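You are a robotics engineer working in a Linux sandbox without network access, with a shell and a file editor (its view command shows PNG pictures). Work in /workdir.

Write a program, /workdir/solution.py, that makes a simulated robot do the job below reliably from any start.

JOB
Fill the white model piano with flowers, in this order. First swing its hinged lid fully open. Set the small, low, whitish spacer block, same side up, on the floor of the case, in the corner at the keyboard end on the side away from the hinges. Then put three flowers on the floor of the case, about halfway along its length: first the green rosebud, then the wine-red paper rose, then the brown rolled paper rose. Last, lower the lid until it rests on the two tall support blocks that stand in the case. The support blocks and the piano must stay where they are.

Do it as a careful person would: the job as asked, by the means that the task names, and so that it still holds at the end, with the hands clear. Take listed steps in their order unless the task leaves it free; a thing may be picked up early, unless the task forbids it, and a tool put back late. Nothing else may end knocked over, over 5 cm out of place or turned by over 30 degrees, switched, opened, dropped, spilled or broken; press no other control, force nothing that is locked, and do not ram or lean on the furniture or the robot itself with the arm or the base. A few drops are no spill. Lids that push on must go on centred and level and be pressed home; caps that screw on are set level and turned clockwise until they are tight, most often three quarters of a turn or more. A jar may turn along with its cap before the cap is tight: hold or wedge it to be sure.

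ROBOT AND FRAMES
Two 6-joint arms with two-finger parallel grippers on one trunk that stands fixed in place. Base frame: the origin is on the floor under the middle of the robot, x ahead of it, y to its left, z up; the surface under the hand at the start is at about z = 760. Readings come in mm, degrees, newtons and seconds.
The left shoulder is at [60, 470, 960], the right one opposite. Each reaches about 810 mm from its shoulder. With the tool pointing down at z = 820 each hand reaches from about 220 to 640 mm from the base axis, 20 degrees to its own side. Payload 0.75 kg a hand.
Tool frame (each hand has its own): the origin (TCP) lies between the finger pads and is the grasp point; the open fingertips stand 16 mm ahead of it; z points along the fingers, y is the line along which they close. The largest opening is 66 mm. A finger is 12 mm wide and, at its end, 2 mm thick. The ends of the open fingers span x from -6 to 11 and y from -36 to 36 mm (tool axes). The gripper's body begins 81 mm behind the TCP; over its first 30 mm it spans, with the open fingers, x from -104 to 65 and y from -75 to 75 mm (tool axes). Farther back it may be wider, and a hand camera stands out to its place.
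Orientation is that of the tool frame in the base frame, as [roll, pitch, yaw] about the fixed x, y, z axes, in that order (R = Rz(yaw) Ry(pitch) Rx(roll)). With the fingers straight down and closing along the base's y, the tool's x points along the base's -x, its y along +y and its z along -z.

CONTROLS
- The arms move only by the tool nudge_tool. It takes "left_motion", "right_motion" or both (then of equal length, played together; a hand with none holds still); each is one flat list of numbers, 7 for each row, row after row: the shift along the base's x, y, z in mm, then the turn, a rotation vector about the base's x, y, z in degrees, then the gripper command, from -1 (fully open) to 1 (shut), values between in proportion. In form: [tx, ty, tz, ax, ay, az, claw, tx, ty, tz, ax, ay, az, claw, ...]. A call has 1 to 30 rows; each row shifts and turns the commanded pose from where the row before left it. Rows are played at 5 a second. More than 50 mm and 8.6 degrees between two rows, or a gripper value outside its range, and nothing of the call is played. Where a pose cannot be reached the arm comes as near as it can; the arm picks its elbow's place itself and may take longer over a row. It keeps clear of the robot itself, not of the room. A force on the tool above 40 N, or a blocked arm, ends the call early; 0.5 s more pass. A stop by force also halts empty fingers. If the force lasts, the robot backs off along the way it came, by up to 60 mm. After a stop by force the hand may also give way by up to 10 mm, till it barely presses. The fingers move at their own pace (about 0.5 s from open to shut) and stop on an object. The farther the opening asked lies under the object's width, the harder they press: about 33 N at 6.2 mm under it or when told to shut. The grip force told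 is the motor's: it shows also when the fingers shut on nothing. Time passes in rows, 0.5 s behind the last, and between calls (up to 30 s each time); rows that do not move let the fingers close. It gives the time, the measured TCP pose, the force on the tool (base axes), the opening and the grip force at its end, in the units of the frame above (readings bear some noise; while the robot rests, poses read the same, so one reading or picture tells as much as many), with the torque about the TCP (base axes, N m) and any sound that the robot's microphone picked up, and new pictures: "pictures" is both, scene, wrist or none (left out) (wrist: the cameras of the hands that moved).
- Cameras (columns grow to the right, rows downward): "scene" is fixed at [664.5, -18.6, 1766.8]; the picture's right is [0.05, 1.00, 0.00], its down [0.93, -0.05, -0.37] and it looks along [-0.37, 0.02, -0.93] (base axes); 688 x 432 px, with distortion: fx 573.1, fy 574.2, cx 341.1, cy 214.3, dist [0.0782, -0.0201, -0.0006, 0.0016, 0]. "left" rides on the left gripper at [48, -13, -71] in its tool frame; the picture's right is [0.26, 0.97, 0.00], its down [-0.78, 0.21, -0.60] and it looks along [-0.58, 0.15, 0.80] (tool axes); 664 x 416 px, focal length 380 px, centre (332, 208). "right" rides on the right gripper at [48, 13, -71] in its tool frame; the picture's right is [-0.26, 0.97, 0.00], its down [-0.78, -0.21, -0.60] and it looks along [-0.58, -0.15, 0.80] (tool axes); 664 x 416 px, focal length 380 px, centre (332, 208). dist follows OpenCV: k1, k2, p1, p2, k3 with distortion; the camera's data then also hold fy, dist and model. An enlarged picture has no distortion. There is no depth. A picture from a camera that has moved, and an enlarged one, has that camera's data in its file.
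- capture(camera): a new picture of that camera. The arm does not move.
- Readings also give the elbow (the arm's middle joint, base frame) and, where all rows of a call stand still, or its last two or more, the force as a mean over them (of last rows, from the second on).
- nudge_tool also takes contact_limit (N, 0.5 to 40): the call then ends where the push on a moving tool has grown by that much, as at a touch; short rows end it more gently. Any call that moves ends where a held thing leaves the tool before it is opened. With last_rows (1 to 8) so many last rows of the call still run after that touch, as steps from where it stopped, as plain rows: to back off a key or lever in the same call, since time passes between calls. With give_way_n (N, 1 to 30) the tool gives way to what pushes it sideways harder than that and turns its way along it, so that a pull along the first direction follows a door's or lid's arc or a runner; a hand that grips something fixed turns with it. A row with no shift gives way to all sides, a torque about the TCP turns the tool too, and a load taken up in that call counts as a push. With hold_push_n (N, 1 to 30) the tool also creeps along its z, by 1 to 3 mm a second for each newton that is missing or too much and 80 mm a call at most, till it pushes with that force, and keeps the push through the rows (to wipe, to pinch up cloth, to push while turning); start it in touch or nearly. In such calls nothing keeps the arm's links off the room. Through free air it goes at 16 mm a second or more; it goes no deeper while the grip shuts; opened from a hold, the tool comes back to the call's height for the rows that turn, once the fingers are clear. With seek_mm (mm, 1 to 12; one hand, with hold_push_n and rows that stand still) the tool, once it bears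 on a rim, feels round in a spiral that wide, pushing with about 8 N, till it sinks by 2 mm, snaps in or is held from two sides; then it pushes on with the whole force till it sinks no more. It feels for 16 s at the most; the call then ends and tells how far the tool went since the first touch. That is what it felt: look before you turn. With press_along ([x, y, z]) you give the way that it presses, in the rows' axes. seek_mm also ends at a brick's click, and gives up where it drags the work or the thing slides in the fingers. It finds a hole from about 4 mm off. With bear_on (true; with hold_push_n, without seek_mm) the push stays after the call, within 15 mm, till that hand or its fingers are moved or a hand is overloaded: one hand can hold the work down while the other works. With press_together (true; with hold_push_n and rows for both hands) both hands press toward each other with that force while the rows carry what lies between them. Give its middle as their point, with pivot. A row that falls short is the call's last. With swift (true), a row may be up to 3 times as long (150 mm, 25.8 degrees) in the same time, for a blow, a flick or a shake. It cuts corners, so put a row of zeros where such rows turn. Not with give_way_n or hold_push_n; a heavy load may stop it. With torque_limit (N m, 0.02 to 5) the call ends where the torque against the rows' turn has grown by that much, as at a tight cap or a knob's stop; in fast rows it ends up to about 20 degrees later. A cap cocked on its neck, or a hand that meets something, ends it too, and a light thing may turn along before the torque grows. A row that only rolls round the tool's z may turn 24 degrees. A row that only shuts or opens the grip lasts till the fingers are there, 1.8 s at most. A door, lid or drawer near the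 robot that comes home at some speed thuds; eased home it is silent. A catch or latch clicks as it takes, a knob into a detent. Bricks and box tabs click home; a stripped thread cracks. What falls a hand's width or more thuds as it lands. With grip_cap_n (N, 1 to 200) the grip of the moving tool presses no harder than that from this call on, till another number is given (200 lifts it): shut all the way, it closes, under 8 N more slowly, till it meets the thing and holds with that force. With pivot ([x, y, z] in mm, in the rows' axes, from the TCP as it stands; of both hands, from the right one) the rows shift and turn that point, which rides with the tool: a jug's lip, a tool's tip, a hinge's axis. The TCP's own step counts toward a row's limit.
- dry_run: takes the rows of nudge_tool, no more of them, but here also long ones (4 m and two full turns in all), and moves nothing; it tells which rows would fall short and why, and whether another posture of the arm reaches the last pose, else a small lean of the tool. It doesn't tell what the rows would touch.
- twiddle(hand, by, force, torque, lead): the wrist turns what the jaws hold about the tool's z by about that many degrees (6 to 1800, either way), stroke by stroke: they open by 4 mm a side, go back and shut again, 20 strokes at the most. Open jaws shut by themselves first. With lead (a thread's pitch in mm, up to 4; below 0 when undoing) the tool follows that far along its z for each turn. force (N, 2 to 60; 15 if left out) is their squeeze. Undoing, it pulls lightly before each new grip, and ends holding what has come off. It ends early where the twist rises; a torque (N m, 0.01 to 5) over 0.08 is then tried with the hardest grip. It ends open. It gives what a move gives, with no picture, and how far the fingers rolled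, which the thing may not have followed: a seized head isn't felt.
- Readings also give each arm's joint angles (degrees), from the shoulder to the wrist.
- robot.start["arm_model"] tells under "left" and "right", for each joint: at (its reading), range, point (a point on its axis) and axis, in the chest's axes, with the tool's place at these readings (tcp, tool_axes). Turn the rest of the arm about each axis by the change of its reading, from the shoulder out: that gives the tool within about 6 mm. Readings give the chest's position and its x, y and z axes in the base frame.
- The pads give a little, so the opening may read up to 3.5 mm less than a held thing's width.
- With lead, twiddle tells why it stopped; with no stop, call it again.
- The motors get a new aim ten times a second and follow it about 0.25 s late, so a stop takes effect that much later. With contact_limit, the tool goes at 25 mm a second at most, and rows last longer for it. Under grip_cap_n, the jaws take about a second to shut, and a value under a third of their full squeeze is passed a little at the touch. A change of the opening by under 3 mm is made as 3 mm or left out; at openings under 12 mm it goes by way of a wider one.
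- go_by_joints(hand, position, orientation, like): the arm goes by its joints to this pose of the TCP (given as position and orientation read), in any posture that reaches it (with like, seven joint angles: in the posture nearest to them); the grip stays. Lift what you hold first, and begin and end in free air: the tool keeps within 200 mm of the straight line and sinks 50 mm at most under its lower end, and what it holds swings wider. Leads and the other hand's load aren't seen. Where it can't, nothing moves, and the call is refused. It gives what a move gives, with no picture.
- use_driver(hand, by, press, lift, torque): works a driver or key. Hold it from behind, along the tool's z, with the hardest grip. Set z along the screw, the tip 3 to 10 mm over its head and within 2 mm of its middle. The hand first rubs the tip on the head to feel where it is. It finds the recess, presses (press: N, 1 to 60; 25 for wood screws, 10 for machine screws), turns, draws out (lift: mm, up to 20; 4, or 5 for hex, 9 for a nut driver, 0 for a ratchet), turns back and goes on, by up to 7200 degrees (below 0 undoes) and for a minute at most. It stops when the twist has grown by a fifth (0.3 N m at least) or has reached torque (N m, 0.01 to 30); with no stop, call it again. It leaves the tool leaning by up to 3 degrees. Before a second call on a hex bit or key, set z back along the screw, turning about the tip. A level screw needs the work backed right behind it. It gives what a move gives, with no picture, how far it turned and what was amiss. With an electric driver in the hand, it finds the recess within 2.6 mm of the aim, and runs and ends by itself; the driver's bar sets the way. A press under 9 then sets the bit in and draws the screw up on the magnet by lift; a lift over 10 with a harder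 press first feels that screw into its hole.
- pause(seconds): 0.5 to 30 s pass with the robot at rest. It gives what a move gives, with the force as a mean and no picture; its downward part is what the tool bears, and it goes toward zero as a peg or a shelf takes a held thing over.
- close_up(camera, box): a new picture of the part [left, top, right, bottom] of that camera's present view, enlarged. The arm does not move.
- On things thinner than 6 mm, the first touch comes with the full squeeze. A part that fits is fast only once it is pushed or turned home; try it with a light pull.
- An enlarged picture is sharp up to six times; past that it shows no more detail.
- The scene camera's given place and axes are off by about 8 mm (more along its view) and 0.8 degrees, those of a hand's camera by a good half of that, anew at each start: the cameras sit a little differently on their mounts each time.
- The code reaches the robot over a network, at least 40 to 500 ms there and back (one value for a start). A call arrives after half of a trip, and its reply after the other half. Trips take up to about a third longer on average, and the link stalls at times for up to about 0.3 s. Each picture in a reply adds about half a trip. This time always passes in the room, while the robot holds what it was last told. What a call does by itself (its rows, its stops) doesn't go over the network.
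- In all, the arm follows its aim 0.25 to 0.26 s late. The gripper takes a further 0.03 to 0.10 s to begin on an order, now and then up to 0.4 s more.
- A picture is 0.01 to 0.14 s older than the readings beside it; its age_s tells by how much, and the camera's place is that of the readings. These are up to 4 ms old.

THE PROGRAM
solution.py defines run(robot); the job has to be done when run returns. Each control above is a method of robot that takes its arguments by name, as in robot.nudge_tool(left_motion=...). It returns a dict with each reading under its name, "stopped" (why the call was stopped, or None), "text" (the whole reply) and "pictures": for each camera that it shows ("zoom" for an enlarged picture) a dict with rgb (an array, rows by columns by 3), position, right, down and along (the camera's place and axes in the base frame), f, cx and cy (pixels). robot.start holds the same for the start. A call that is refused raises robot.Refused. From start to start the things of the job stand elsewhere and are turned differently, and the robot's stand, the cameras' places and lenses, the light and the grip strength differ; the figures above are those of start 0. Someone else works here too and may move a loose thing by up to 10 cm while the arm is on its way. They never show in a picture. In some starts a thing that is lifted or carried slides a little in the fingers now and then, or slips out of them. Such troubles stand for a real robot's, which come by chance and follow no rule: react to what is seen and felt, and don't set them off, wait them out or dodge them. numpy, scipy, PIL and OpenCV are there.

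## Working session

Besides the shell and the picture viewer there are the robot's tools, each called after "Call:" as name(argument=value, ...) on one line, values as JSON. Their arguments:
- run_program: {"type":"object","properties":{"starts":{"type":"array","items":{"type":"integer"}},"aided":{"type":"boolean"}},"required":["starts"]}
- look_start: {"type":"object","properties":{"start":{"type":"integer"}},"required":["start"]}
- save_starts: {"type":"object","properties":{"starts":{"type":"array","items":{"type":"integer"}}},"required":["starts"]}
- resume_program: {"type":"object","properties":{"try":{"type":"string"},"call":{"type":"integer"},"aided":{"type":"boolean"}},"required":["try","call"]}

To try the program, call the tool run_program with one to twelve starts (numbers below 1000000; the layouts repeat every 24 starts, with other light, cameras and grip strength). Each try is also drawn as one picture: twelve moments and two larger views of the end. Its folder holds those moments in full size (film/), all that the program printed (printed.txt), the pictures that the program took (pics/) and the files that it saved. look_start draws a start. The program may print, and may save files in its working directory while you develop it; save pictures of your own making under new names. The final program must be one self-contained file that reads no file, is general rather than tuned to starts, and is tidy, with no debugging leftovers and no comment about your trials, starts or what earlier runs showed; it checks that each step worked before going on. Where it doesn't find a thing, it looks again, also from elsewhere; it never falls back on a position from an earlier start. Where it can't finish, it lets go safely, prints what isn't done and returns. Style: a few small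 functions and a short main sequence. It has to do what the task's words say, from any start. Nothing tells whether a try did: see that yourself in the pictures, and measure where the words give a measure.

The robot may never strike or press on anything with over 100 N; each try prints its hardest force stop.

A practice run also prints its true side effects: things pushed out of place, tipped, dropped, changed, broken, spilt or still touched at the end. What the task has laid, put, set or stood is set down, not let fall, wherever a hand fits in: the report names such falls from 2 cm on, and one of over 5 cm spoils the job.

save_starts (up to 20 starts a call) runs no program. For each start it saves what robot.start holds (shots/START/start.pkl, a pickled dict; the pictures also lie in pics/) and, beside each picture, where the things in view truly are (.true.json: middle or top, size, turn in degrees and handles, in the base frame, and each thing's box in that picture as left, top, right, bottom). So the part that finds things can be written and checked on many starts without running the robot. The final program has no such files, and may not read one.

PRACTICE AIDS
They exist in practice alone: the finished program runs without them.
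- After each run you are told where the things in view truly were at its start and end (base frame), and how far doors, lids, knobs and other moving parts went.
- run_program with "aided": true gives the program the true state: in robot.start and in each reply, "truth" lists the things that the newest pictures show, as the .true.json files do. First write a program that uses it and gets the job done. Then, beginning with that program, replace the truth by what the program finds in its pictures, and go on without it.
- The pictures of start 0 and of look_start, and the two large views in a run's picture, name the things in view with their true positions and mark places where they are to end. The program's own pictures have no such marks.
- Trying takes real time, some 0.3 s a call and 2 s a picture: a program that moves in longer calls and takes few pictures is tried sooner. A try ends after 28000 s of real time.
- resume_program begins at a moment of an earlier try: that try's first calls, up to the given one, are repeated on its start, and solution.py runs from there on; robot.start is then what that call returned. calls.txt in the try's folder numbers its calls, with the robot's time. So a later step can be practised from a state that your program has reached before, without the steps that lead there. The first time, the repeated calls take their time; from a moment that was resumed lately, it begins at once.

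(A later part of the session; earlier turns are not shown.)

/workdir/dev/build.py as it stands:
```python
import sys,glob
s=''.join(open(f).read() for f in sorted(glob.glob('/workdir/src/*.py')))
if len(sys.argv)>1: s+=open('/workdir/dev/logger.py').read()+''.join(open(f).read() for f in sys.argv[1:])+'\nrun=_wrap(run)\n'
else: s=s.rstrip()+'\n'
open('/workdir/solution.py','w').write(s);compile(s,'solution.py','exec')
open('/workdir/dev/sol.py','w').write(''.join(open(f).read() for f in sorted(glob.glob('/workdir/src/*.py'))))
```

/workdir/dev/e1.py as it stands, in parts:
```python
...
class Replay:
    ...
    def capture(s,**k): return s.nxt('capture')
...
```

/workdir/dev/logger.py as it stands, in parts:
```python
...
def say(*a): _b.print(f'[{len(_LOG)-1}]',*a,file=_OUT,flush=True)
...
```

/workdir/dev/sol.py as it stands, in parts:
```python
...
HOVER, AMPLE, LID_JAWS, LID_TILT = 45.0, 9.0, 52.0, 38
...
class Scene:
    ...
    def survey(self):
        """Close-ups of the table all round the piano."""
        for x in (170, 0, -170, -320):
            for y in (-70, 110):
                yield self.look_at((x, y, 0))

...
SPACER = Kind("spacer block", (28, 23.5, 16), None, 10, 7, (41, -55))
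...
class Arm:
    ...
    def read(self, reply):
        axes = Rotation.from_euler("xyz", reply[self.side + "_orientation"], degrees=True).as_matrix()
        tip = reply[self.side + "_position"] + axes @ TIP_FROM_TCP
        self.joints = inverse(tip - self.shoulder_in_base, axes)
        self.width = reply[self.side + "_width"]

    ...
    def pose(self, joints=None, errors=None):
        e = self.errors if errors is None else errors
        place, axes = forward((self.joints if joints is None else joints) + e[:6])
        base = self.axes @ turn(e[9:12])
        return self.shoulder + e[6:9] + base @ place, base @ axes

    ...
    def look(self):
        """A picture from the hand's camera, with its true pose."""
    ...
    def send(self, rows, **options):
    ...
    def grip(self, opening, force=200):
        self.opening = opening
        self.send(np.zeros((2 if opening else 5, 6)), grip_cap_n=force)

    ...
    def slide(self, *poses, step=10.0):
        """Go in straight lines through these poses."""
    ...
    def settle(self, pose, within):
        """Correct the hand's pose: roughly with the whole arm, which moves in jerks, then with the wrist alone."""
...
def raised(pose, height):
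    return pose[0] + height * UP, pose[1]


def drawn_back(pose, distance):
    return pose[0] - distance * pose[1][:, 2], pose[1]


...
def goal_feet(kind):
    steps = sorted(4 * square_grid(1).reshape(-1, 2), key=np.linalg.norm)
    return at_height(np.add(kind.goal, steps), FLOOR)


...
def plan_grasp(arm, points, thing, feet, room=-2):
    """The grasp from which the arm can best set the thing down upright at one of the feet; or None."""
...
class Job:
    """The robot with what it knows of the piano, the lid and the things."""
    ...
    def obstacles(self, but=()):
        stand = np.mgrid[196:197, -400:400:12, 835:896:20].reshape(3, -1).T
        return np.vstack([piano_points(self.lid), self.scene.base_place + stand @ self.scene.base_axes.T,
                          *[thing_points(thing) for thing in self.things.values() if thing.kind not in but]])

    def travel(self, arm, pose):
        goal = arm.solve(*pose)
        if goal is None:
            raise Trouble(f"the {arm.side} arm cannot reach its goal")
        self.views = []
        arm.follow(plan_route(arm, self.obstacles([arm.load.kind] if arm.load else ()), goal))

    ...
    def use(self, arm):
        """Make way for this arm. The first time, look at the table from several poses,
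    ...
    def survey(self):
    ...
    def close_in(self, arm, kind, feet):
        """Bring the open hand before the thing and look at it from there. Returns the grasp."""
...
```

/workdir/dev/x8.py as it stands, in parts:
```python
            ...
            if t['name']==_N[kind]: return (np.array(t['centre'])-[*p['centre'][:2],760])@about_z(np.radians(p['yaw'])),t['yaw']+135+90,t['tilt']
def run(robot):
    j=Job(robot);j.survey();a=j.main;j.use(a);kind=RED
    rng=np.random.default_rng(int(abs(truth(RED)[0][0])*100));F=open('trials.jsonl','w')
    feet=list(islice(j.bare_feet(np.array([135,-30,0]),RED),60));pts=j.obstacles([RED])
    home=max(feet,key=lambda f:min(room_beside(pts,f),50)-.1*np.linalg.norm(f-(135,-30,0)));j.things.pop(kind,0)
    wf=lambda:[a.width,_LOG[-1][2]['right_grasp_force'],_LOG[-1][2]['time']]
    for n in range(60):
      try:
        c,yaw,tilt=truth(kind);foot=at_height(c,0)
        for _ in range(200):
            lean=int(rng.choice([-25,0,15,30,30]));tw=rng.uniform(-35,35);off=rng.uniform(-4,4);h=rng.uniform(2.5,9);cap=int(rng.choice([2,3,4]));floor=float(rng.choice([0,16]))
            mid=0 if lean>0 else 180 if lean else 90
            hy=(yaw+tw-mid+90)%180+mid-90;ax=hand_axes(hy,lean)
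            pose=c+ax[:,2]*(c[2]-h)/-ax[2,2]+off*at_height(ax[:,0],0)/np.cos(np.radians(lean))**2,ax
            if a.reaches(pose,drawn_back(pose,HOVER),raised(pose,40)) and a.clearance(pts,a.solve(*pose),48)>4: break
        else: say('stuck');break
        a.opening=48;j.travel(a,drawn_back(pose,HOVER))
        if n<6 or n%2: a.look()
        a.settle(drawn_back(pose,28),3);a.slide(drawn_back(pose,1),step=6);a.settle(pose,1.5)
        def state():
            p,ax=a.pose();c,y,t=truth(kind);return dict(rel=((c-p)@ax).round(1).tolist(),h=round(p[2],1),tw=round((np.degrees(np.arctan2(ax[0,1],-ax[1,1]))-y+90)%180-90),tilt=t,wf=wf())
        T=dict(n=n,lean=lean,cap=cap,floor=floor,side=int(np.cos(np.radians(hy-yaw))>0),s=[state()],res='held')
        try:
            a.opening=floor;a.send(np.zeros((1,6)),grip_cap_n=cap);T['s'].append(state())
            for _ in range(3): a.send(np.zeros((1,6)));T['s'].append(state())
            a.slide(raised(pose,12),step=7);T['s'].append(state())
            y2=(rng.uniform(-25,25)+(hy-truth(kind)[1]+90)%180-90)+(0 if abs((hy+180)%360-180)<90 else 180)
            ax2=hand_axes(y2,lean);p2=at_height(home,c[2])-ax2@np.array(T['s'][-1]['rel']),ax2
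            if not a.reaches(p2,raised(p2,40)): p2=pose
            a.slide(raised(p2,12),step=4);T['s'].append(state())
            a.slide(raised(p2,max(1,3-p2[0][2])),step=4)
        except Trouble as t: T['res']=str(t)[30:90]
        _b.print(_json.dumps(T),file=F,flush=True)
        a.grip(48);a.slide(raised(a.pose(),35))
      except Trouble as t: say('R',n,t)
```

```bash
cd /workdir/dev && cat > r3.py <<'E'
import json,sys,glob,numpy as np
for d in sorted(glob.glob('../runs/'+sys.argv[1])):
    print(d);T=[json.loads(l) for l in open(d+'/trials.jsonl')]
    for t in sorted(T,key=lambda t:(t['s'][0]['tilt']//20,t['s'][0]['h'])):
        s=t['s'];a=s[0]
        print(f"{t['n']:2} L{t['lean']:3} c{t['cap']} f{t['floor']:2.0f} h{a['h']:4.1f} x{a['rel'][0]:4.1f} tw{a['tw']*(1 if t['side'] else -1):3} t{a['tilt']}|",*[f"{x['wf'][0]:.1f}/{x['wf'][1]:.0f}" for x in (s[1:3]+s[4:])],f"|x{s[-1]['rel'][0]:.0f} tw{s[-1]['tw']} t{s[-1]['tilt']}",'' if t['res']=='held' else 'LOST')
E
python3 r3.py 024_start41; python3 r3.py 024_start37
```

```text
../runs/024_start41
 0 L-25 c3 f 0 h 5.4 x-1.3 tw-24 t0| 24.8/1 21.8/2 22.1/3 22.1/3 |x-2 tw24 t0 LOST
 1 L-25 c4 f16 h 7.9 x-1.3 tw-35 t0| 22.1/9 20.1/3 20.1/4 20.1/4 20.1/3 |x-2 tw-34 t0 
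 2 L 30 c2 f16 h10.5 x-2.8 tw 20 t0| 16.3/2 |x-7 tw26 t1 LOST
 3 L 30 c4 f16 h10.5 x 0.9 tw 34 t0| 18.7/11 |x-3 tw22 t1 LOST
../runs/024_start37
49 L  0 c3 f 0 h 3.0 x-0.5 tw -4 t0| 11.0/3 7.2/24 7.2/24 7.2/24 7.2/23 |x-1 tw3 t2 
 2 L 30 c3 f 0 h 3.5 x 1.2 tw-24 t1| 17.0/8 17.0/4 17.0/4 17.0/5 17.0/4 |x2 tw-21 t1 
21 L 30 c3 f 0 h 3.5 x-4.1 tw 17 t0| 7.4/13 7.4/12 7.4/12 7.4/14 7.4/13 |x-4 tw9 t0 
28 L 30 c4 f 0 h 3.8 x 0.4 tw -5 t0| 9.4/21 7.4/15 7.4/15 7.4/14 7.4/15 |x1 tw-1 t1 
44 L 15 c2 f 0 h 4.0 x-2.0 tw-19 t0| 8.2/26 7.0/23 7.0/23 7.0/23 7.0/23 |x-2 tw4 t1 
13 L 30 c3 f16 h 4.1 x-0.2 tw 18 t0| 14.9/0 14.9/0 14.9/0 14.9/0 14.9/0 |x5 tw18 t0 
25 L 30 c4 f 0 h 4.4 x-3.5 tw 16 t0| 11.3/2 7.0/24 7.0/24 7.0/24 7.0/23 |x-3 tw7 t2 
24 L-25 c4 f16 h 4.5 x-2.6 tw  1 t0| 16.6/0 16.6/0 16.6/0 16.6/0 16.6/0 |x-6 tw-1 t0 
15 L 30 c2 f16 h 4.6 x 2.8 tw 13 t0| 16.8/0 16.8/0 16.8/0 16.8/0 |x12 tw13 t0 LOST
17 L-25 c3 f16 h 4.7 x 3.4 tw-26 t0| 16.8/0 16.8/0 16.8/0 16.8/0 16.8/0 |x-10 tw28 t0 
58 L 30 c4 f 0 h 4.7 x-1.0 tw-11 t0| 9.6/2 7.2/21 7.2/20 7.2/21 7.2/20 |x0 tw-8 t3 
 6 L 30 c4 f16 h 5.2 x 1.8 tw-27 t1| 17.8/2 18.0/3 18.0/3 18.0/3 18.0/3 |x2 tw-26 t1 
23 L-25 c4 f16 h 5.2 x-2.6 tw-28 t0| 16.6/0 16.6/0 16.6/0 16.6/0 16.6/0 |x-9 tw22 t0 
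54 L-25 c3 f16 h 5.2 x 1.1 tw 22 t0| 15.1/0 15.1/0 15.1/0 15.1/0 15.1/0 |x-11 tw-14 t0 
 1 L  0 c2 f16 h 5.4 x-1.3 tw 10 t0| 23.5/2 19.0/13 18.0/4 18.0/4 18.0/4 |x-1 tw-2 t3 
 3 L-25 c2 f16 h 5.4 x-0.6 tw 28 t1| 18.2/4 18.2/2 18.2/2 18.2/3 18.2/3 |x-1 tw-27 t0 
36 L 15 c4 f16 h 5.5 x-0.7 tw  3 t0| 15.4/0 15.4/0 15.4/0 15.4/0 15.4/0 |x6 tw-29 t0 
14 L-25 c4 f16 h 5.6 x-3.7 tw 21 t0| 16.8/0 16.8/0 16.8/0 16.8/0 16.8/0 |x-9 tw-21 t0 
45 L 15 c3 f 0 h 5.6 x 0.0 tw  8 t0| 11.0/2 7.0/22 7.0/23 6.7/22 6.7/22 |x-0 tw7 t2 
47 L 30 c2 f16 h 5.8 x 3.3 tw-30 t0| 16.8/0 16.8/0 16.8/0 16.8/0 16.8/0 |x16 tw-13 t0 
52 L 30 c4 f 0 h 5.8 x 2.3 tw-23 t0| 6.2/20 6.2/20 6.2/20 6.2/20 6.2/20 |x5 tw-6 t1 
12 L-25 c4 f 0 h 5.9 x 1.0 tw 34 t0| 9.8/19 7.7/13 7.7/13 7.7/13 7.7/13 |x-0 tw-8 t1 
57 L  0 c3 f16 h 5.9 x 0.5 tw 25 t0| 15.1/0 15.1/0 15.1/0 15.1/0 15.1/0 |x-2 tw-18 t0 
19 L 30 c2 f 0 h 6.0 x 1.0 tw 31 t0| 11.3/10 7.0/21 7.0/20 7.0/21 7.0/21 |x-0 tw7 t2 
 5 L 15 c3 f 0 h 6.2 x-1.9 tw-30 t1| 20.4/10 19.7/2 19.7/2 19.7/1 19.7/2 |x-1 tw-30 t1 
16 L 15 c2 f 0 h 6.2 x 3.1 tw  4 t0| 7.2/14 7.2/14 7.2/14 7.2/14 7.2/15 |x4 tw4 t1 
34 L-25 c2 f 0 h 6.2 x 3.2 tw-10 t0| 7.4/23 6.5/20 6.5/19 6.5/19 6.5/19 |x3 tw9 t6 
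39 L 30 c2 f 0 h 6.3 x-2.3 tw 33 t0| 9.1/20 7.0/14 7.0/14 7.0/14 7.0/14 |x-2 tw9 t1 
37 L 30 c2 f 0 h 6.5 x 1.9 tw 25 t0| 11.5/2 6.7/21 6.7/21 6.7/21 6.7/21 |x2 tw4 t0 
48 L 30 c4 f 0 h 6.5 x 3.5 tw-28 t0| 6.0/20 7.0/6 7.4/4 7.4/5 7.4/5 |x6 tw-10 t3 
31 L 30 c3 f 0 h 6.7 x-3.6 tw 22 t0| 6.7/19 6.5/19 6.5/20 6.5/19 6.5/18 |x-2 tw9 t3 
51 L  0 c4 f 0 h 6.8 x 0.5 tw -2 t0| 8.9/7 6.2/22 6.2/22 6.2/22 6.2/21 |x-0 tw7 t1 
53 L 15 c4 f 0 h 7.0 x 1.0 tw 35 t0| 9.6/9 6.7/22 6.7/21 6.7/21 6.7/22 |x4 tw5 t1 
27 L-25 c3 f16 h 7.3 x 0.6 tw-19 t0| 14.4/0 14.4/0 14.4/0 14.4/0 14.4/0 |x-4 tw18 t0 
 8 L 30 c3 f16 h 7.4 x 0.9 tw 27 t1| 21.1/9 |x1 tw26 t1 LOST
 9 L-25 c3 f 0 h 7.4 x-3.9 tw -7 t2| 13.0/2 13.2/2 13.2/2 13.2/2 13.2/2 |x-5 tw9 t2 
33 L 30 c3 f16 h 7.4 x 2.1 tw 14 t0| 17.3/0 17.3/0 17.3/0 17.3/0 17.3/0 |x6 tw14 t0 
43 L 30 c2 f 0 h 7.4 x-2.2 tw  0 t0| 10.6/11 6.7/21 6.7/21 6.7/22 6.7/22 |x0 tw7 t2 
 0 L-25 c4 f 0 h 7.6 x 3.5 tw 27 t0| 20.4/8 18.7/4 18.7/4 18.7/3 18.7/4 |x2 tw-29 t1 
38 L 30 c2 f 0 h 7.6 x 2.7 tw -5 t0| 9.8/4 9.6/2 9.6/3 9.6/2 9.6/2 |x3 tw-5 t1 
26 L 30 c2 f16 h 7.7 x 1.3 tw -2 t0| 14.4/0 14.4/0 14.4/0 14.4/0 14.4/0 |x5 tw-2 t0 
40 L 30 c3 f16 h 7.7 x 0.9 tw -5 t0| 16.6/0 16.6/0 16.6/0 16.6/0 16.6/0 |x7 tw-5 t0 
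10 L-25 c4 f16 h 7.9 x 1.1 tw-12 t2| 17.0/0 17.0/0 17.0/0 17.0/0 17.0/0 |x-4 tw12 t2 
 4 L 15 c2 f16 h 8.0 x-1.0 tw  3 t1| 18.5/4 17.8/3 17.8/3 17.8/2 17.8/3 |x-1 tw4 t2 
46 L 15 c4 f16 h 8.0 x 3.6 tw -5 t0| 16.8/0 16.8/0 16.8/0 16.8/0 16.8/0 |x8 tw25 t0 
56 L  0 c2 f16 h 8.1 x-0.5 tw 15 t0| 14.2/0 14.2/0 14.2/0 14.2/0 14.2/0 |x-1 tw-12 t0 
30 L 15 c4 f16 h 8.3 x-3.3 tw  8 t0| 17.3/0 17.3/0 17.3/0 17.3/0 17.3/0 |x6 tw-47 t0 
32 L 15 c3 f16 h 8.4 x-1.6 tw  3 t0| 17.3/0 17.3/0 17.3/0 17.3/0 17.3/0 |x5 tw-2 t0 
41 L-25 c2 f 0 h 8.6 x 1.5 tw-15 t0| 10.1/14 7.4/5 7.7/4 7.7/4 7.7/4 |x1 tw8 t9 
22 L 15 c2 f16 h 8.7 x-1.6 tw -6 t0| 16.6/0 16.6/0 16.6/0 16.6/0 16.6/0 |x8 tw-14 t0 
11 L 30 c2 f 0 h 8.8 x 4.8 tw-34 t2| 12.5/2 7.7/12 7.2/4 7.2/4 |x8 tw-6 t5 LOST
20 L 30 c3 f 0 h 8.8 x-0.7 tw 18 t0| 8.4/1 6.2/22 6.2/21 6.2/22 6.2/21 |x-0 tw9 t1 
42 L 30 c3 f 0 h 8.8 x 3.1 tw 25 t0| 8.2/1 6.5/24 6.5/24 6.5/24 6.5/24 |x3 tw7 t1 
55 L-25 c3 f16 h 8.8 x 0.5 tw-31 t0| 17.3/0 17.3/0 17.3/0 17.3/0 17.3/0 |x-10 tw27 t0 
59 L-25 c2 f16 h 8.8 x-3.1 tw 12 t0| 14.4/0 14.4/0 14.4/0 14.4/0 14.4/0 |x-14 tw-13 t0 
18 L-25 c3 f16 h 9.3 x 1.1 tw 30 t0| 16.8/0 16.8/0 16.8/0 16.8/0 16.8/0 |x-11 tw-40 t0 
29 L-25 c4 f 0 h 9.3 x 0.9 tw-32 t0| 6.0/26 7.2/6 7.2/5 7.2/5 7.2/5 |x2 tw10 t2 
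 7 L 15 c2 f 0 h 9.8 x-0.9 tw 28 t1| 17.3/2 17.3/1 17.3/1 17.3/1 17.3/1 |x-3 tw14 t1 
50 L 15 c2 f16 h 9.8 x-1.0 tw  4 t0| 16.6/0 16.6/0 16.6/0 16.6/0 16.6/0 |x4 tw33 t0 
35 L-25 c4 f16 h10.0 x 1.6 tw-26 t0| 17.0/0 17.0/0 17.0/0 17.0/0 17.0/0 |x-7 tw0 t0 
```

```bash
cd /workdir/dev && python3 r3.py 024_start42 | sort -n | head -24; python3 r3.py 024_start27 | cut -c1-110; python3 - <<'E'
import json,numpy as np
for s in(27,37,42):
    T=[json.loads(l) for l in open(f'../runs/024_start{s}/trials.jsonl')]
    for t in T[:4]: print(s,t['cap'],np.diff([x['wf'][2] for x in t['s']]).round(1))
E
```

```text
 0 L 15 c2 f16 h 6.4 x-3.2 tw-25 t0| 21.2/4 21.2/2 21.2/3 21.2/2 21.2/2 |x-1 tw-28 t1 
../runs/024_start42
 1 L-25 c4 f16 h 4.8 x-2.0 tw 11 t0| 25.2/3 23.6/2 23.1/2 23.1/2 23.1/1 |x-1 tw-7 t0 
 2 L 30 c2 f16 h 9.0 x-4.3 tw-21 t0| 24.8/7 23.1/1 23.0/1 23.1/2 23.1/1 |x-5 tw-21 t1 
 3 L 30 c2 f 0 h 9.2 x 2.5 tw-35 t0| 23.5/6 19.4/2 19.7/4 19.7/3 19.7/4 |x2 tw-34 t0 
 4 L-25 c3 f16 h 3.4 x-0.8 tw 29 t0| 21.6/8 20.2/2 20.2/3 20.2/3 20.2/3 |x-0 tw-29 t0 
 5 L 30 c3 f16 h 9.5 x 2.1 tw-13 t0| 20.1/5 19.6/3 19.6/2 19.6/2 19.6/3 |x-2 tw6 t2 
 6 L 30 c2 f16 h 9.8 x 1.5 tw-23 t0| 24.0/6 19.7/8 18.9/4 18.9/4 18.9/4 |x2 tw-23 t1 
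 7 L 30 c2 f16 h 4.2 x 1.5 tw-25 t0| 20.2/1 20.1/3 20.1/3 20.1/2 20.1/2 |x1 tw-25 t0 
 8 L 30 c4 f16 h 7.0 x-1.4 tw -6 t0| 21.4/8 19.4/3 19.4/4 19.4/4 19.4/3 |x1 tw-8 t2 
 9 L 30 c2 f 0 h 5.6 x-0.3 tw-25 t0| 23.8/1 21.1/2 20.6/2 20.6/3 20.6/2 |x0 tw-25 t1 
10 L 15 c3 f 0 h 7.9 x 1.3 tw-32 t0| 21.9/8 19.4/3 19.4/3 19.4/2 19.4/3 |x1 tw-31 t0 
11 L 30 c3 f16 h 6.1 x 0.1 tw-13 t0| 22.6/9 18.9/3 19.4/4 19.4/4 19.4/4 |x-0 tw-13 t1 
12 L 30 c3 f16 h 3.9 x-4.0 tw-15 t0| 21.1/6 18.9/4 18.9/4 19.0/4 19.0/4 |x-3 tw-16 t3 
13 L 30 c3 f 0 h 6.0 x-1.3 tw-27 t0| 20.6/7 17.9/2 18.4/4 18.4/4 18.4/4 |x-2 tw-25 t1 
14 L-25 c4 f16 h 4.5 x-4.0 tw-32 t0| 23.1/10 21.8/3 21.8/2 21.8/2 21.8/2 |x-4 tw30 t2 
15 L 30 c4 f 0 h 3.9 x 1.3 tw-24 t0| 22.1/8 20.1/2 19.9/2 19.9/2 19.9/2 |x2 tw-22 t0 
16 L 30 c3 f16 h 6.0 x-1.9 tw-19 t0| 22.3/2 22.3/1 22.3/2 22.3/1 22.3/1 |x-2 tw-17 t0 
17 L 30 c2 f 0 h 8.4 x 3.7 tw-27 t0| 16.3/5 15.5/4 15.6/3 15.6/3 15.6/3 |x8 tw-16 t1 
18 L 30 c4 f 0 h 3.9 x-2.5 tw-11 t0| 21.2/11 19.4/4 19.4/4 19.4/3 19.4/3 |x-2 tw-11 t1 
19 L 30 c3 f 0 h 7.1 x 2.2 tw-34 t0| 20.2/10 17.5/1 17.9/4 17.9/4 17.9/4 |x2 tw-33 t0 
20 L 30 c3 f16 h 6.9 x-1.1 tw-31 t0| 21.1/1 18.9/3 18.9/3 18.9/3 18.9/3 |x-2 tw-29 t0 
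21 L 30 c2 f16 h 8.3 x 4.0 tw-16 t0| 20.4/1 16.7/1 |x9 tw-15 t3 LOST
22 L 30 c4 f 0 h 6.6 x 1.9 tw-27 t1| 18.7/10 16.0/4 16.0/4 16.0/3 16.0/2 |x1 tw-26 t1 
../runs/024_start27
36 L 30 c4 f 0 h 3.2 x-1.2 tw-26 t0| 24.8/6 23.2/3 23.2/2 23.2/2 23.2/2 |x-1 tw28 t0 
 0 L 30 c2 f 0 h 3.4 x 0.2 tw-12 t0| 26.4/6 23.6/2 23.6/2 23.6/2 23.6/3 |x-2 tw12 t0 
14 L 30 c4 f 0 h 3.5 x 0.5 tw-31 t0| 23.9/7 22.0/2 22.0/3 22.0/3 22.0/2 |x1 tw31 t1 
26 L 30 c3 f16 h 3.8 x 2.3 tw-13 t0| 21.4/8 20.5/2 20.5/2 20.5/2 20.5/3 |x5 tw19 t1 
47 L 30 c2 f 0 h 3.8 x-0.8 tw-26 t0| 26.7/6 25.4/1 25.4/1 25.4/1 25.4/1 |x-1 tw26 t0 
28 L-25 c3 f 0 h 4.0 x 3.8 tw  7 t0| 24.2/6 23.6/2 23.6/1 24.2/1 24.2/1 |x4 tw7 t1 
54 L-25 c4 f 0 h 4.0 x 1.2 tw-20 t0| 22.6/4 22.0/2 22.0/2 22.0/2 22.0/3 |x-0 tw-18 t1 
45 L-25 c2 f 0 h 4.2 x-3.7 tw 21 t0| 23.9/8 20.1/1 20.8/3 20.8/2 20.8/3 |x-4 tw22 t0 
16 L-25 c3 f 0 h 4.3 x 2.4 tw 14 t0| 22.3/8 22.3/2 22.3/2 22.3/2 22.3/3 |x4 tw10 t1 
27 L 30 c2 f 0 h 4.3 x-0.1 tw-14 t0| 27.0/1 23.2/1 22.9/2 22.9/1 22.9/2 |x-0 tw13 t1 
43 L-25 c2 f16 h 4.3 x-3.1 tw-29 t0| 23.9/0 20.5/2 20.8/3 21.1/0 22.3/2 |x-2 tw-28 t0 
50 L 30 c2 f 0 h 4.3 x 2.6 tw-23 t0| 24.2/1 20.5/3 20.8/3 20.8/3 20.8/3 |x1 tw23 t0 
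 6 L 30 c3 f 0 h 4.4 x 4.4 tw  1 t0| 23.6/2 23.6/2 23.2/1 23.2/1 23.2/1 |x6 tw2 t1 
38 L 30 c2 f 0 h 4.5 x-1.0 tw-18 t0| 27.0/1 24.2/2 24.2/2 24.2/2 24.2/1 |x-2 tw19 t0 
33 L-25 c2 f 0 h 4.6 x 0.3 tw 13 t0| 26.0/8 22.9/2 22.9/2 22.9/2 22.9/2 |x-2 tw12 t0 
53 L 30 c3 f16 h 4.6 x 1.1 tw 13 t0| 23.2/8 22.3/2 22.3/2 22.3/2 22.3/2 |x1 tw-12 t1 
 7 L 15 c4 f 0 h 4.8 x 4.4 tw  3 t0| 25.4/3 22.3/3 22.3/3 22.3/3 22.3/3 |x4 tw-2 t1 
 8 L 30 c3 f 0 h 4.8 x 0.9 tw-33 t0| 22.6/2 22.6/2 22.6/2 22.6/2 22.6/2 |x1 tw32 t1 
 2 L 30 c2 f16 h 5.2 x 3.0 tw-21 t0| 24.8/7 20.5/2 20.8/3 20.8/3 20.8/2 |x3 tw21 t0 
40 L 30 c2 f16 h 5.2 x 2.9 tw-30 t0| 22.0/0 20.8/2 20.8/2 20.8/2 20.8/2 |x3 tw30 t1 
41 L-25 c2 f 0 h 5.2 x 3.4 tw 21 t0| 26.4/2 22.9/1 22.9/2 22.9/2 22.9/2 |x2 tw22 t1 
20 L 30 c2 f 0 h 5.4 x 2.1 tw-35 t0| 23.9/1 23.9/1 23.9/1 23.9/1 23.9/1 |x2 tw36 t1 
22 L 30 c3 f16 h 5.4 x-3.3 tw-30 t0| 25.1/6 23.6/1 23.6/2 23.6/2 23.6/2 |x-3 tw31 t2 
39 L-25 c3 f 0 h 5.6 x 1.2 tw 29 t0| 26.0/7 24.2/2 24.2/2 24.2/1 24.2/2 |x1 tw29 t1 
46 L 30 c3 f16 h 5.7 x 2.2 tw -8 t0| 23.9/1 23.9/1 23.9/1 23.9/2 23.9/2 |x2 tw9 t0 
55 L-25 c2 f 0 h 5.7 x-0.6 tw-22 t0| 25.1/6 22.3/2 22.3/2 22.3/2 22.3/2 |x-0 tw-20 t0 
15 L 30 c2 f 0 h 5.8 x 2.9 tw-24 t0| 25.4/1 21.7/1 22.0/2 22.0/2 22.0/2 |x3 tw24 t1 
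49 L-25 c2 f16 h 6.0 x 3.6 tw 20 t0| 20.8/5 20.8/4 20.8/3 20.8/3 20.8/3 |x3 tw21 t1 
42 L 30 c4 f16 h 6.2 x 0.9 tw-29 t0| 24.2/6 22.0/3 22.0/2 22.0/2 22.0/3 |x1 tw30 t0 
 5 L 15 c3 f16 h 6.8 x-1.5 tw-25 t0| 24.5/2 22.9/2 22.9/1 22.9/1 22.9/2 |x-1 tw24 t1 
34 L 30 c2 f16 h 6.8 x 3.6 tw-31 t0| 23.6/2 22.0/1 22.0/1 22.0/1 22.0/2 |x5 tw32 t1 
 9 L-25 c3 f16 h 6.9 x 0.9 tw 31 t0| 23.2/6 22.3/2 22.3/2 22.3/2 22.3/2 |x2 tw31 t1 
 4 L-25 c4 f16 h 7.0 x 2.3 tw 16 t0| 22.6/4 22.0/2 22.0/2 22.0/2 22.0/3 |x1 tw16 t1 
52 L 30 c3 f 0 h 7.3 x-2.3 tw 21 t0| 22.0/0 20.1/3 20.1/3 20.1/3 20.1/3 |x-1 tw-20 t1 
23 L-25 c2 f16 h 7.4 x-2.6 tw 14 t0| 20.8/7 21.1/2 21.1/2 21.1/2 21.1/2 |x-2 tw14 t1 
18 L 30 c4 f 0 h 7.5 x 0.9 tw 29 t0| 23.2/8 21.4/3 21.4/2 21.4/2 21.4/2 |x2 tw-28 t1 
37 L 30 c4 f 0 h 7.5 x-2.8 tw-34 t0| 24.8/2 22.3/2 22.3/2 22.3/2 22.3/3 |x-3 tw33 t1 
57 L-25 c3 f16 h 7.5 x-2.1 tw-19 t0| 24.5/1 20.5/1 21.1/3 21.1/2 21.1/3 |x-2 tw-17 t0 
 1 L-25 c4 f 0 h 7.7 x 1.6 tw 22 t0| 24.5/3 21.7/3 21.7/2 21.7/2 21.7/3 |x2 tw23 t1 
10 L 30 c4 f 0 h 7.7 x-0.6 tw-35 t0| 22.9/4 22.3/2 22.0/2 22.0/2 22.0/2 |x-1 tw35 t1 
44 L-25 c3 f16 h 7.9 x-1.0 tw 27 t0| 24.2/2 20.8/2 20.8/3 20.8/3 20.8/3 |x-2 tw26 t1 
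30 L-25 c4 f 0 h 8.0 x-4.4 tw 17 t0| 21.4/4 20.8/2 20.8/2 20.8/2 20.8/2 |x-4 tw16 t1 
51 L 30 c3 f 0 h 8.1 x-3.1 tw-32 t0| 24.8/2 22.3/2 22.3/1 22.3/2 22.3/3 |x-4 tw31 t1 
59 L 15 c4 f 0 h 8.2 x 2.3 tw  2 t0| 22.3/3 20.8/2 20.8/2 19.8/3 19.8/2 |x3 tw1 t1 
19 L-25 c3 f 0 h 8.4 x 1.8 tw 22 t0| 24.2/2 23.6/0 23.2/1 23.2/1 23.2/1 |x2 tw22 t0 
32 L 30 c3 f16 h 8.4 x-2.1 tw-35 t0| 23.6/2 22.3/2 22.3/2 22.3/2 22.3/2 |x-2 tw34 t0 
31 L-25 c4 f16 h 8.5 x 0.6 tw 24 t0| 23.2/8 21.4/3 21.4/3 21.4/3 21.4/2 |x0 tw24 t1 
11 L 30 c3 f 0 h 8.7 x-1.9 tw-21 t0| 22.9/1 21.1/2 21.1/3 21.1/3 21.1/2 |x-3 tw21 t3 
17 L 30 c2 f 0 h 8.7 x-1.4 tw-23 t0| 23.6/2 23.6/1 23.6/1 23.6/1 23.6/0 |x-1 tw21 t1 
12 L 30 c2 f 0 h 9.0 x-1.8 tw-21 t0| 21.7/1 22.0/2 22.0/2 22.0/2 22.0/2 |x-3 tw21 t1 
29 L 30 c4 f16 h 9.0 x 1.9 tw-17 t0| 23.2/5 21.7/2 20.8/3 20.8/3 20.8/3 |x2 tw17 t1 
35 L 30 c3 f 0 h 9.0 x 4.0 tw 34 t0| 24.2/2 21.1/7 21.4/2 21.4/2 21.4/2 |x6 tw-33 t1 
48 L 30 c4 f16 h 9.2 x 0.7 tw-32 t0| 24.5/6 21.7/4 21.1/2 21.1/2 21.1/2 |x1 tw33 t1 
24 L-25 c3 f16 h 9.4 x-2.6 tw  4 t0| 23.9/2 21.7/2 21.4/2 21.4/2 21.4/2 |x-3 tw5 t1 
25 L 30 c4 f16 h 9.4 x-1.6 tw-32 t0| 23.2/8 21.4/3 21.4/3 21.4/2 21.4/3 |x-0 tw33 t1 
 3 L 30 c3 f16 h 9.5 x-0.3 tw -9 t0| 23.2/1 21.4/2 21.4/2 21.4/2 21.4/2 |x0 tw9 t1 
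21 L 30 c3 f 0 h 9.7 x 4.5 tw-21 t0| 22.6/8 19.8/2 19.8/3 19.8/3 19.8/3 |x5 tw22 t1 
58 L-25 c2 f 0 h 9.8 x 3.1 tw-14 t0| 18.9/5 17.4/2 17.4/2 17.4/2 17.4/2 |x4 tw-5 t1 
13 L 30 c2 f 0 h 9.9 x 0.2 tw-29 t0| 24.5/2 22.0/2 22.0/2 22.0/2 22.0/2 |x1 tw29 t0 
56 L 30 c4 f 0 h10.7 x-1.8 tw 30 t0| 16.7/2 16.4/2 16.4/2 16.4/2 16.4/3 |x-5 tw-8 t2 
27 2 [2.4 1.4 0.8 0.9 1.9 1.6]
27 4 [2.2 1.4 0.9 0.9 2.1 1.6]
27 2 [2.3 1.6 0.9 0.9 1.9 1.6]
27 3 [2.5 1.4 0.8 0.9 2.  1.7]
37 4 [3.  1.5 0.8 0.9 2.  3.7]
37 2 [2.5 1.3 1.4 0.8 1.8 1.9]
37 3 [4.1 0.8 0.9 0.8 1.8 1.7]
37 2 [3.1 0.9 0.8 0.9 1.8 2. ]
42 2 [3.2 0.8 0.9 0.8 2.1 3.1]
42 4 [2.2 1.5 0.9 0.9 1.8 1.7]
42 2 [2.3 1.3 0.9 0.8 1.9 1.9]
42 2 [2.8 1.5 0.9 0.8 1.9 2. ]
```

```bash
cd /workdir
python3 - <<'E'
s=open('dev/x8.py').read()
s=s.replace("h=rng.uniform(2.5,9);cap=int(rng.choice([2,3,4]));floor=float(rng.choice([0,16]))","h=rng.uniform(2.5,6.5);cap=0 if n<16 else int(rng.choice([2,3,4]));floor=0").replace("range(60)","range(40)")
s=s.replace("""            a.opening=floor;a.send(np.zeros((1,6)),grip_cap_n=cap);T['s'].append(state())
            for _ in range(3): a.send(np.zeros((1,6)));T['s'].append(state())
""","""            T['p']=[]
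            for op in range(28,15,-1):
                r=robot.nudge_tool(right_motion=[0]*6+[1-2*(op+4.5)/66]+[0]*6+[1-2*op/66]);a.read(r);a.opening=op;T['p'].append([op]+wf())
                if r['right_grasp_force']>2.5: break
            T['s'].append(state())
            if cap: a.opening=0;a.send(np.zeros((1,6)),grip_cap_n=cap)
            else: a.send(np.zeros((1,6)))
            T['s'].append(state())
            for _ in range(2): a.send(np.zeros((1,6)));T['s'].append(state())
""")
s=s.replace("    for n in range(40):","""    for op in (30,28,27,26,25,24,20,21,22,23,30,20):
        a.opening=op;a.send(np.zeros((1,6)));say('air',op,wf())
    for n in range(40):""")
open('dev/x9.py','w').write(s)
E
python3 dev/build.py dev/x9.py
```

```text
(no output)
```

Call:
run_program(starts=[41,37,42], aided=true)

```text
start 41: the program ran to its end; ended at 226 s after 126 calls; force stops 0; side effects: rose wine broken; picture: runs/025_start41/film.png
truly, at the start (base frame, mm): piano lid middle [499.0, -68.0, 873.0], turned to 11.9 degrees (shut 12.0, open 96.0); low spacer block middle [454.0, -206.0, 768.0], turned 153.0 degrees; piano case front corner top [415.0, -68.0, 835.0], turned -135.0 degrees; green rosebud middle [351.0, -127.0, 773.0], turned -127.0 degrees; piano case top [513.0, -57.0, 835.0], turned -135.0 degrees; wine-red paper rose middle [402.0, -163.0, 774.0], turned 76.0 degrees; rolled paper rose middle [438.0, 85.0, 768.0], turned -179.0 degrees; tall support block middle [530.0, -124.0, 853.0], turned -135.0 degrees; model piano middle [488.0, -78.0, 808.0], turned -135.0 degrees
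truly, at the end (base frame, mm): piano lid middle [499.0, -68.0, 873.0], turned to 11.9 degrees (shut 12.0, open 96.0); low spacer block middle [491.0, -144.0, 768.0], turned 153.0 degrees; piano case front corner top [415.0, -68.0, 835.0], turned -135.0 degrees; green rosebud middle [351.0, -127.0, 773.0], turned -127.0 degrees; piano case top [513.0, -57.0, 835.0], turned -135.0 degrees; wine-red paper rose middle [446.0, -127.0, 774.0], turned 139.0 degrees; rolled paper rose middle [438.0, 85.0, 768.0], turned -179.0 degrees; model piano middle [488.0, -78.0, 808.0], turned -135.0 degrees; sanding block middle [530.0, -361.0, 775.0], turned -45.0 degrees; wooden craft stick middle [682.0, -110.0, 761.0], turned -49.0 degrees; large wooden heart middle [741.0, -261.0, 761.0], turned -130.0 degrees; art brush middle [682.0, -407.0, 765.0], turned -45.0 degrees; art brush middle [701.0, -387.0, 765.0], turned -45.0 degrees; sponge middle [647.0, -484.0, 776.0]; art brush middle [721.0, -368.0, 765.0], turned -45.0 degrees
truly, parts that move: piano lid turns from 12 (shut) to 96 (open) degrees: 11.9 at the start, 11.9 to 11.9 on the way, 11.9 at the end

start 37: the program ran to its end; ended at 920 s after 588 calls; force stops 1, the hardest at 40 N; side effects: rose wine broken; picture: runs/025_start37/film.png
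truly, at the start (base frame, mm): piano lid middle [499.0, -68.0, 873.0], turned to 11.9 degrees (shut 12.0, open 96.0); low spacer block middle [434.0, -204.0, 768.0], turned -72.0 degrees; piano case front corner top [415.0, -68.0, 835.0], turned -135.0 degrees; green rosebud middle [330.0, -89.0, 773.0], turned 175.0 degrees; piano case top [513.0, -57.0, 835.0], turned -135.0 degrees; wine-red paper rose middle [380.0, -134.0, 774.0], turned 150.0 degrees; rolled paper rose middle [484.0, 109.0, 768.0], turned -99.0 degrees; tall support block middle [530.0, -124.0, 853.0], turned -135.0 degrees; model piano middle [488.0, -78.0, 808.0], turned -135.0 degrees
truly, at the end (base frame, mm): piano lid middle [499.0, -68.0, 873.0], turned to 11.9 degrees (shut 12.0, open 96.0); low spacer block middle [434.0, -204.0, 768.0], turned -72.0 degrees; green rosebud middle [330.0, -89.0, 773.0], turned 175.0 degrees; piano case top [513.0, -57.0, 835.0], turned -135.0 degrees; wine-red paper rose middle [411.0, -113.0, 763.0], turned -151.0 degrees; rolled paper rose middle [484.0, 109.0, 768.0], turned -99.0 degrees; model piano middle [488.0, -78.0, 808.0], turned -135.0 degrees; sanding block middle [530.0, -361.0, 775.0], turned -45.0 degrees; wooden craft stick middle [682.0, -110.0, 761.0], turned -49.0 degrees; large wooden heart middle [741.0, -261.0, 761.0], turned -130.0 degrees; glass mixing mat middle [800.0, 3.0, 762.0], turned -135.0 degrees
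truly, parts that move: piano lid turns from 12 (shut) to 96 (open) degrees: 11.9 at the start, 11.9 to 11.9 on the way, 11.9 at the end

start 42: the program ran to its end; ended at 743 s after 453 calls; force stops 0; side effects: rose wine broken; picture: runs/025_start42/film.png
truly, at the start (base frame, mm): piano lid middle [499.0, -68.0, 873.0], turned to 11.9 degrees (shut 12.0, open 96.0); low spacer block middle [444.0, -185.0, 768.0], turned 27.0 degrees; green rosebud middle [311.0, -24.0, 773.0], turned -125.0 degrees; piano case top [513.0, -57.0, 835.0], turned -135.0 degrees; wine-red paper rose middle [359.0, -154.0, 774.0], turned 131.0 degrees; rolled paper rose middle [503.0, 159.0, 768.0], turned -149.0 degrees; tall support block middle [445.0, -38.0, 853.0], turned -135.0 degrees; tall support block middle [530.0, -124.0, 853.0], turned -135.0 degrees; model piano middle [488.0, -78.0, 808.0], turned -135.0 degrees
truly, at the end (base frame, mm): piano lid middle [501.0, -67.0, 873.0], turned to 11.9 degrees (shut 12.0, open 96.0); low spacer block middle [444.0, -185.0, 768.0], turned 27.0 degrees; piano case front corner top [417.0, -64.0, 835.0], turned -136.0 degrees; green rosebud middle [311.0, -24.0, 773.0], turned -125.0 degrees; piano case top [515.0, -56.0, 835.0], turned -136.0 degrees; wine-red paper rose middle [361.0, -78.0, 765.0], turned 74.0 degrees; rolled paper rose middle [503.0, 159.0, 768.0], turned -149.0 degrees; tall support block middle [447.0, -35.0, 853.0], turned -136.0 degrees; model piano middle [490.0, -76.0, 808.0], turned -136.0 degrees; tall support block middle [531.0, -123.0, 853.0], turned -136.0 degrees; sanding block middle [530.0, -361.0, 775.0], turned -45.0 degrees; wooden craft stick middle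 [682.0, -109.0, 761.0], turned -49.0 degrees
truly, parts that move: piano lid turns from 12 (shut) to 96 (open) degrees: 11.9 at the start, 11.9 to 11.9 on the way, 11.9 at the end
```

```bash
cd /workdir/dev; grep -h air ../runs/025_start37/out.txt | cut -d' ' -f3- | tr '\n' ' '; echo; cat > r4.py <<'E'
import json,sys,glob,numpy as np
for d in sorted(glob.glob('../runs/'+sys.argv[1])):
    print(d);T=[json.loads(l) for l in open(d+'/trials.jsonl')]
    for t in T[int(sys.argv[2]):int(sys.argv[3])]:
        s=t['s'];a=s[0]
        print(f"{t['n']:2} L{t['lean']} c{t['cap']} h{a['h']:.1f} x{a['rel'][0]:.0f} tw{a['tw']} t{a['tilt']}|",*[f"{p[0]:g}>{p[1]:.1f}/{p[2]:.1f}" for p in t.get('p',[])[-5:]],'|',*[f"{x['wf'][0]:.1f}/{x['wf'][1]:.0f}" for x in (s[2:3]+s[-1:])],f"|x{s[-1]['rel'][0]:.0f}",'' if t['res']=='held' else 'LOST')
E
python3 r4.py '025*' 0 7; grep -h "TEXT" ../runs/025_start37/out.txt | cut -d' ' -f3- | cut -c1-150| sort | uniq -c | sort -rn | head -5
```

```text
30 [30.0, 0.1, 33.0] 28 [26.9, 0.2, 34.3] 27 [26.9, 0.0, 35.1] 26 [26.9, 0.0, 36.0] 25 [24.0, 0.0, 36.8] 24 [24.0, 0.0, 37.6] 20 [19.9, 0.2, 38.5] 21 [19.9, 0.1, 39.3] 22 [23.0, 0.1, 40.7] 23 [23.0, 0.0, 41.5] 30 [30.0, 0.1, 42.5] 20 [19.9, 0.1, 43.6] 
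../runs/025_start37
 0 L30 c0 h7.3 x-2 tw18 t0| 22>21.8/0.4 21>21.1/0.3 20>20.6/1.5 19>19.2/0.4 18>16.3/3.1 | 16.3/2 16.3/2 |x-2 
 1 L0 c0 h5.5 x-3 tw-23 t0| 22>21.6/0.2 21>21.1/1.0 20>20.4/1.3 19>19.2/2.3 18>18.0/3.0 | 18.0/3 |x-4 LOST
 2 L30 c0 h7.4 x-3 tw33 t0| 20>19.7/0.3 19>19.0/0.9 18>18.2/1.3 17>17.3/0.0 16>15.6/0.0 | 15.6/1 15.6/0 |x4 
 3 L-25 c0 h5.1 x1 tw16 t1| 21>20.6/0.2 20>19.7/0.0 19>18.7/0.7 18>16.3/2.1 17>15.4/2.6 | 15.4/2 15.4/3 |x-0 
 4 L15 c0 h2.8 x-2 tw-27 t1| 24>24.5/0.0 23>23.3/0.0 22>22.3/0.4 21>21.4/0.3 20>18.0/3.9 | 19.9/0 19.7/1 |x-1 
 5 L30 c0 h4.3 x0 tw29 t1| 20>19.7/0.1 19>19.2/0.9 18>18.2/0.1 17>16.8/0.1 16>16.1/1.2 | 15.8/0 15.8/1 |x0 
 6 L15 c0 h5.7 x-3 tw6 t1| 20>19.9/0.1 19>19.0/0.1 18>18.0/0.0 17>16.8/0.0 16>16.3/0.1 | 16.3/0 16.3/0 |x2 
../runs/025_start41
 0 L-25 c0 h3.9 x-0 tw25 t0| 28>28.2/0.3 27>26.9/1.1 26>25.8/1.3 25>24.8/3.5 | 24.8/4 |x1 LOST
 1 L30 c0 h6.7 x-4 tw23 t0| 20>20.4/0.0 19>19.4/0.0 18>18.4/0.1 17>17.3/0.1 16>16.0/0.0 | 16.0/0 16.0/0 |x-34 
 2 L30 c0 h13.4 x3 tw35 t0| 20>20.4/0.0 19>19.4/0.1 18>18.4/0.0 17>17.3/0.0 16>16.3/0.0 | 16.3/0 16.3/0 |x-45 
 3 L-25 c0 h6.4 x2 tw32 t0| 25>25.2/0.1 24>24.1/0.6 23>24.1/0.0 22>22.1/0.0 21>20.1/3.6 | 19.4/1 21.8/0 |x58 
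../runs/025_start42
 0 L0 c0 h5.1 x4 tw-26 t0| 27>26.9/0.4 26>26.2/1.2 25>25.2/0.0 24>23.1/1.4 23>22.8/3.6 | 22.8/4 |x4 LOST
 1 L15 c0 h3.6 x4 tw-34 t0| 28>28.2/0.1 27>27.2/0.1 26>26.4/0.1 25>21.4/16.5 | 24.8/1 24.8/0 |x5 
 2 L-25 c0 h4.9 x-2 tw1 t0| 21>20.9/0.3 20>20.1/1.0 19>18.0/1.6 18>17.3/2.0 17>16.8/2.6 | 16.8/2 16.8/2 |x-10 
 3 L30 c0 h7.3 x3 tw-31 t0| 26>25.8/0.1 25>25.2/0.8 24>24.5/0.4 23>23.0/1.4 22>21.8/3.2 | 21.8/3 |x4 LOST
 4 L30 c0 h4.1 x-2 tw-29 t0| 28>28.2/0.1 27>27.4/0.1 26>26.2/0.5 25>25.3/0.3 24>23.6/2.8 | 23.6/3 |x-2 LOST
 5 L30 c0 h7.0 x-2 tw-18 t0| 25>25.2/0.0 24>24.0/0.6 23>21.9/1.6 22>21.6/1.8 21>20.7/2.9 | 20.7/2 20.7/2 |x-1 
 6 L-25 c0 h3.9 x0 tw-32 t0| 26>25.7/0.1 25>25.2/0.0 24>22.3/1.7 23>21.4/1.9 22>19.4/19.9 | 22.1/0 21.9/0 |x-0 
```

```bash
cd /workdir
python3 - <<'E'
s=open('dev/x8.py').read()
s=s[:s.index('def run')]+'''def run(robot):
    j=Job(robot);j.survey();a=j.main;j.use(a);rng=np.random.default_rng(1);F=open('trials.jsonl','w')
    g=j.close_in(a,SPACER,goal_feet(SPACER)) if 0 else None
    j.lid=96;g=plan_grasp(a,j.obstacles([SPACER]),j.things[SPACER],goal_feet(SPACER));j.lid=12
    a.opening=g.opening;j.travel(a,drawn_back(g.pose,HOVER));a.look();a.settle(drawn_back(g.pose,28),2.5);a.slide(drawn_back(g.pose,1),step=6);a.settle(g.pose,1.3)
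    a.grip(0,10);a.grip(0,10);W=a.width;say('W',W)
    say(robot.dry_run(right_motion=[0]*6+[1]).keys(),robot.capture(camera='right').keys())
    a.grip(0,200);say('full',a.width,_LOG[-1][2]['right_grasp_force'])
    def order(op,n,**k):
        out=[];t0=_LOG[-1][2]['time']
        for i in range(n):
            r=robot.nudge_tool(right_motion=[0]*5+[.3*(-1)**i,1-2*op/66],**k) if i==0 or i==n-1 and n%2==0 else robot.pause(seconds=.5)
            out.append([round(r['time']-t0,1),r['right_width'],r['right_grasp_force']])
        return out
    for n in range(12):
        for name in('cap1','cap4','cap6','cap12','pos','poscap','pos+cap','cap4near'):
            w0=W+rng.uniform(4,12);u=rng.uniform(-1,3)
            try:
                a.grip(40);a.grip(W+rng.uniform(1,2.5) if name=='cap4near' else w0);w0=a.width
                if name[0]=='c': r=order(0,6,grip_cap_n=int(name[3:].replace('near','')))
                elif name=='pos': r=order(W-u,4)
                elif name=='poscap': r=order(W-u,6,grip_cap_n=4)
                else: r=order(W+.2,2)+order(0,4,grip_cap_n=4)
                _b.print(_json.dumps([name,w0,round(W-u,1),r]),file=F,flush=True)
            except Trouble as t: say(name,t)
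    a.grip(40);a.slide(raised(a.pose(),35))
'''
open('dev/x10.py','w').write(s)
E
python3 dev/build.py dev/x10.py
```

```text
(no output)
```

Call:
run_program(starts=[37], aided=true)

```text
start 37: the program ran to its end; ended at 884 s after 776 calls; force stops 0; side effects: none; picture: runs/026_start37/film.png
truly, at the start (base frame, mm): piano lid middle [499.0, -68.0, 873.0], turned to 11.9 degrees (shut 12.0, open 96.0); low spacer block middle [434.0, -204.0, 768.0], turned -72.0 degrees; piano case front corner top [415.0, -68.0, 835.0], turned -135.0 degrees; green rosebud middle [330.0, -89.0, 773.0], turned 175.0 degrees; piano case top [513.0, -57.0, 835.0], turned -135.0 degrees; wine-red paper rose middle [380.0, -134.0, 774.0], turned 150.0 degrees; rolled paper rose middle [484.0, 109.0, 768.0], turned -99.0 degrees; tall support block middle [530.0, -124.0, 853.0], turned -135.0 degrees; model piano middle [488.0, -78.0, 808.0], turned -135.0 degrees
truly, at the end (base frame, mm): piano lid middle [499.0, -68.0, 873.0], turned to 11.9 degrees (shut 12.0, open 96.0); low spacer block middle [445.0, -199.0, 768.0], turned -72.0 degrees; green rosebud middle [330.0, -89.0, 773.0], turned 175.0 degrees; piano case top [513.0, -57.0, 835.0], turned -135.0 degrees; wine-red paper rose middle [380.0, -134.0, 774.0], turned 150.0 degrees; rolled paper rose middle [484.0, 109.0, 768.0], turned -99.0 degrees; model piano middle [488.0, -78.0, 808.0], turned -135.0 degrees; sanding block middle [530.0, -361.0, 775.0], turned -45.0 degrees; wooden craft stick middle [682.0, -110.0, 761.0], turned -49.0 degrees; large wooden heart middle [741.0, -261.0, 761.0], turned -130.0 degrees; glass mixing mat middle [800.0, 3.0, 762.0], turned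 -135.0 degrees
truly, parts that move: piano lid turns from 12 (shut) to 96 (open) degrees: 11.9 at the start, 11.9 to 11.9 on the way, 11.9 at the end
```

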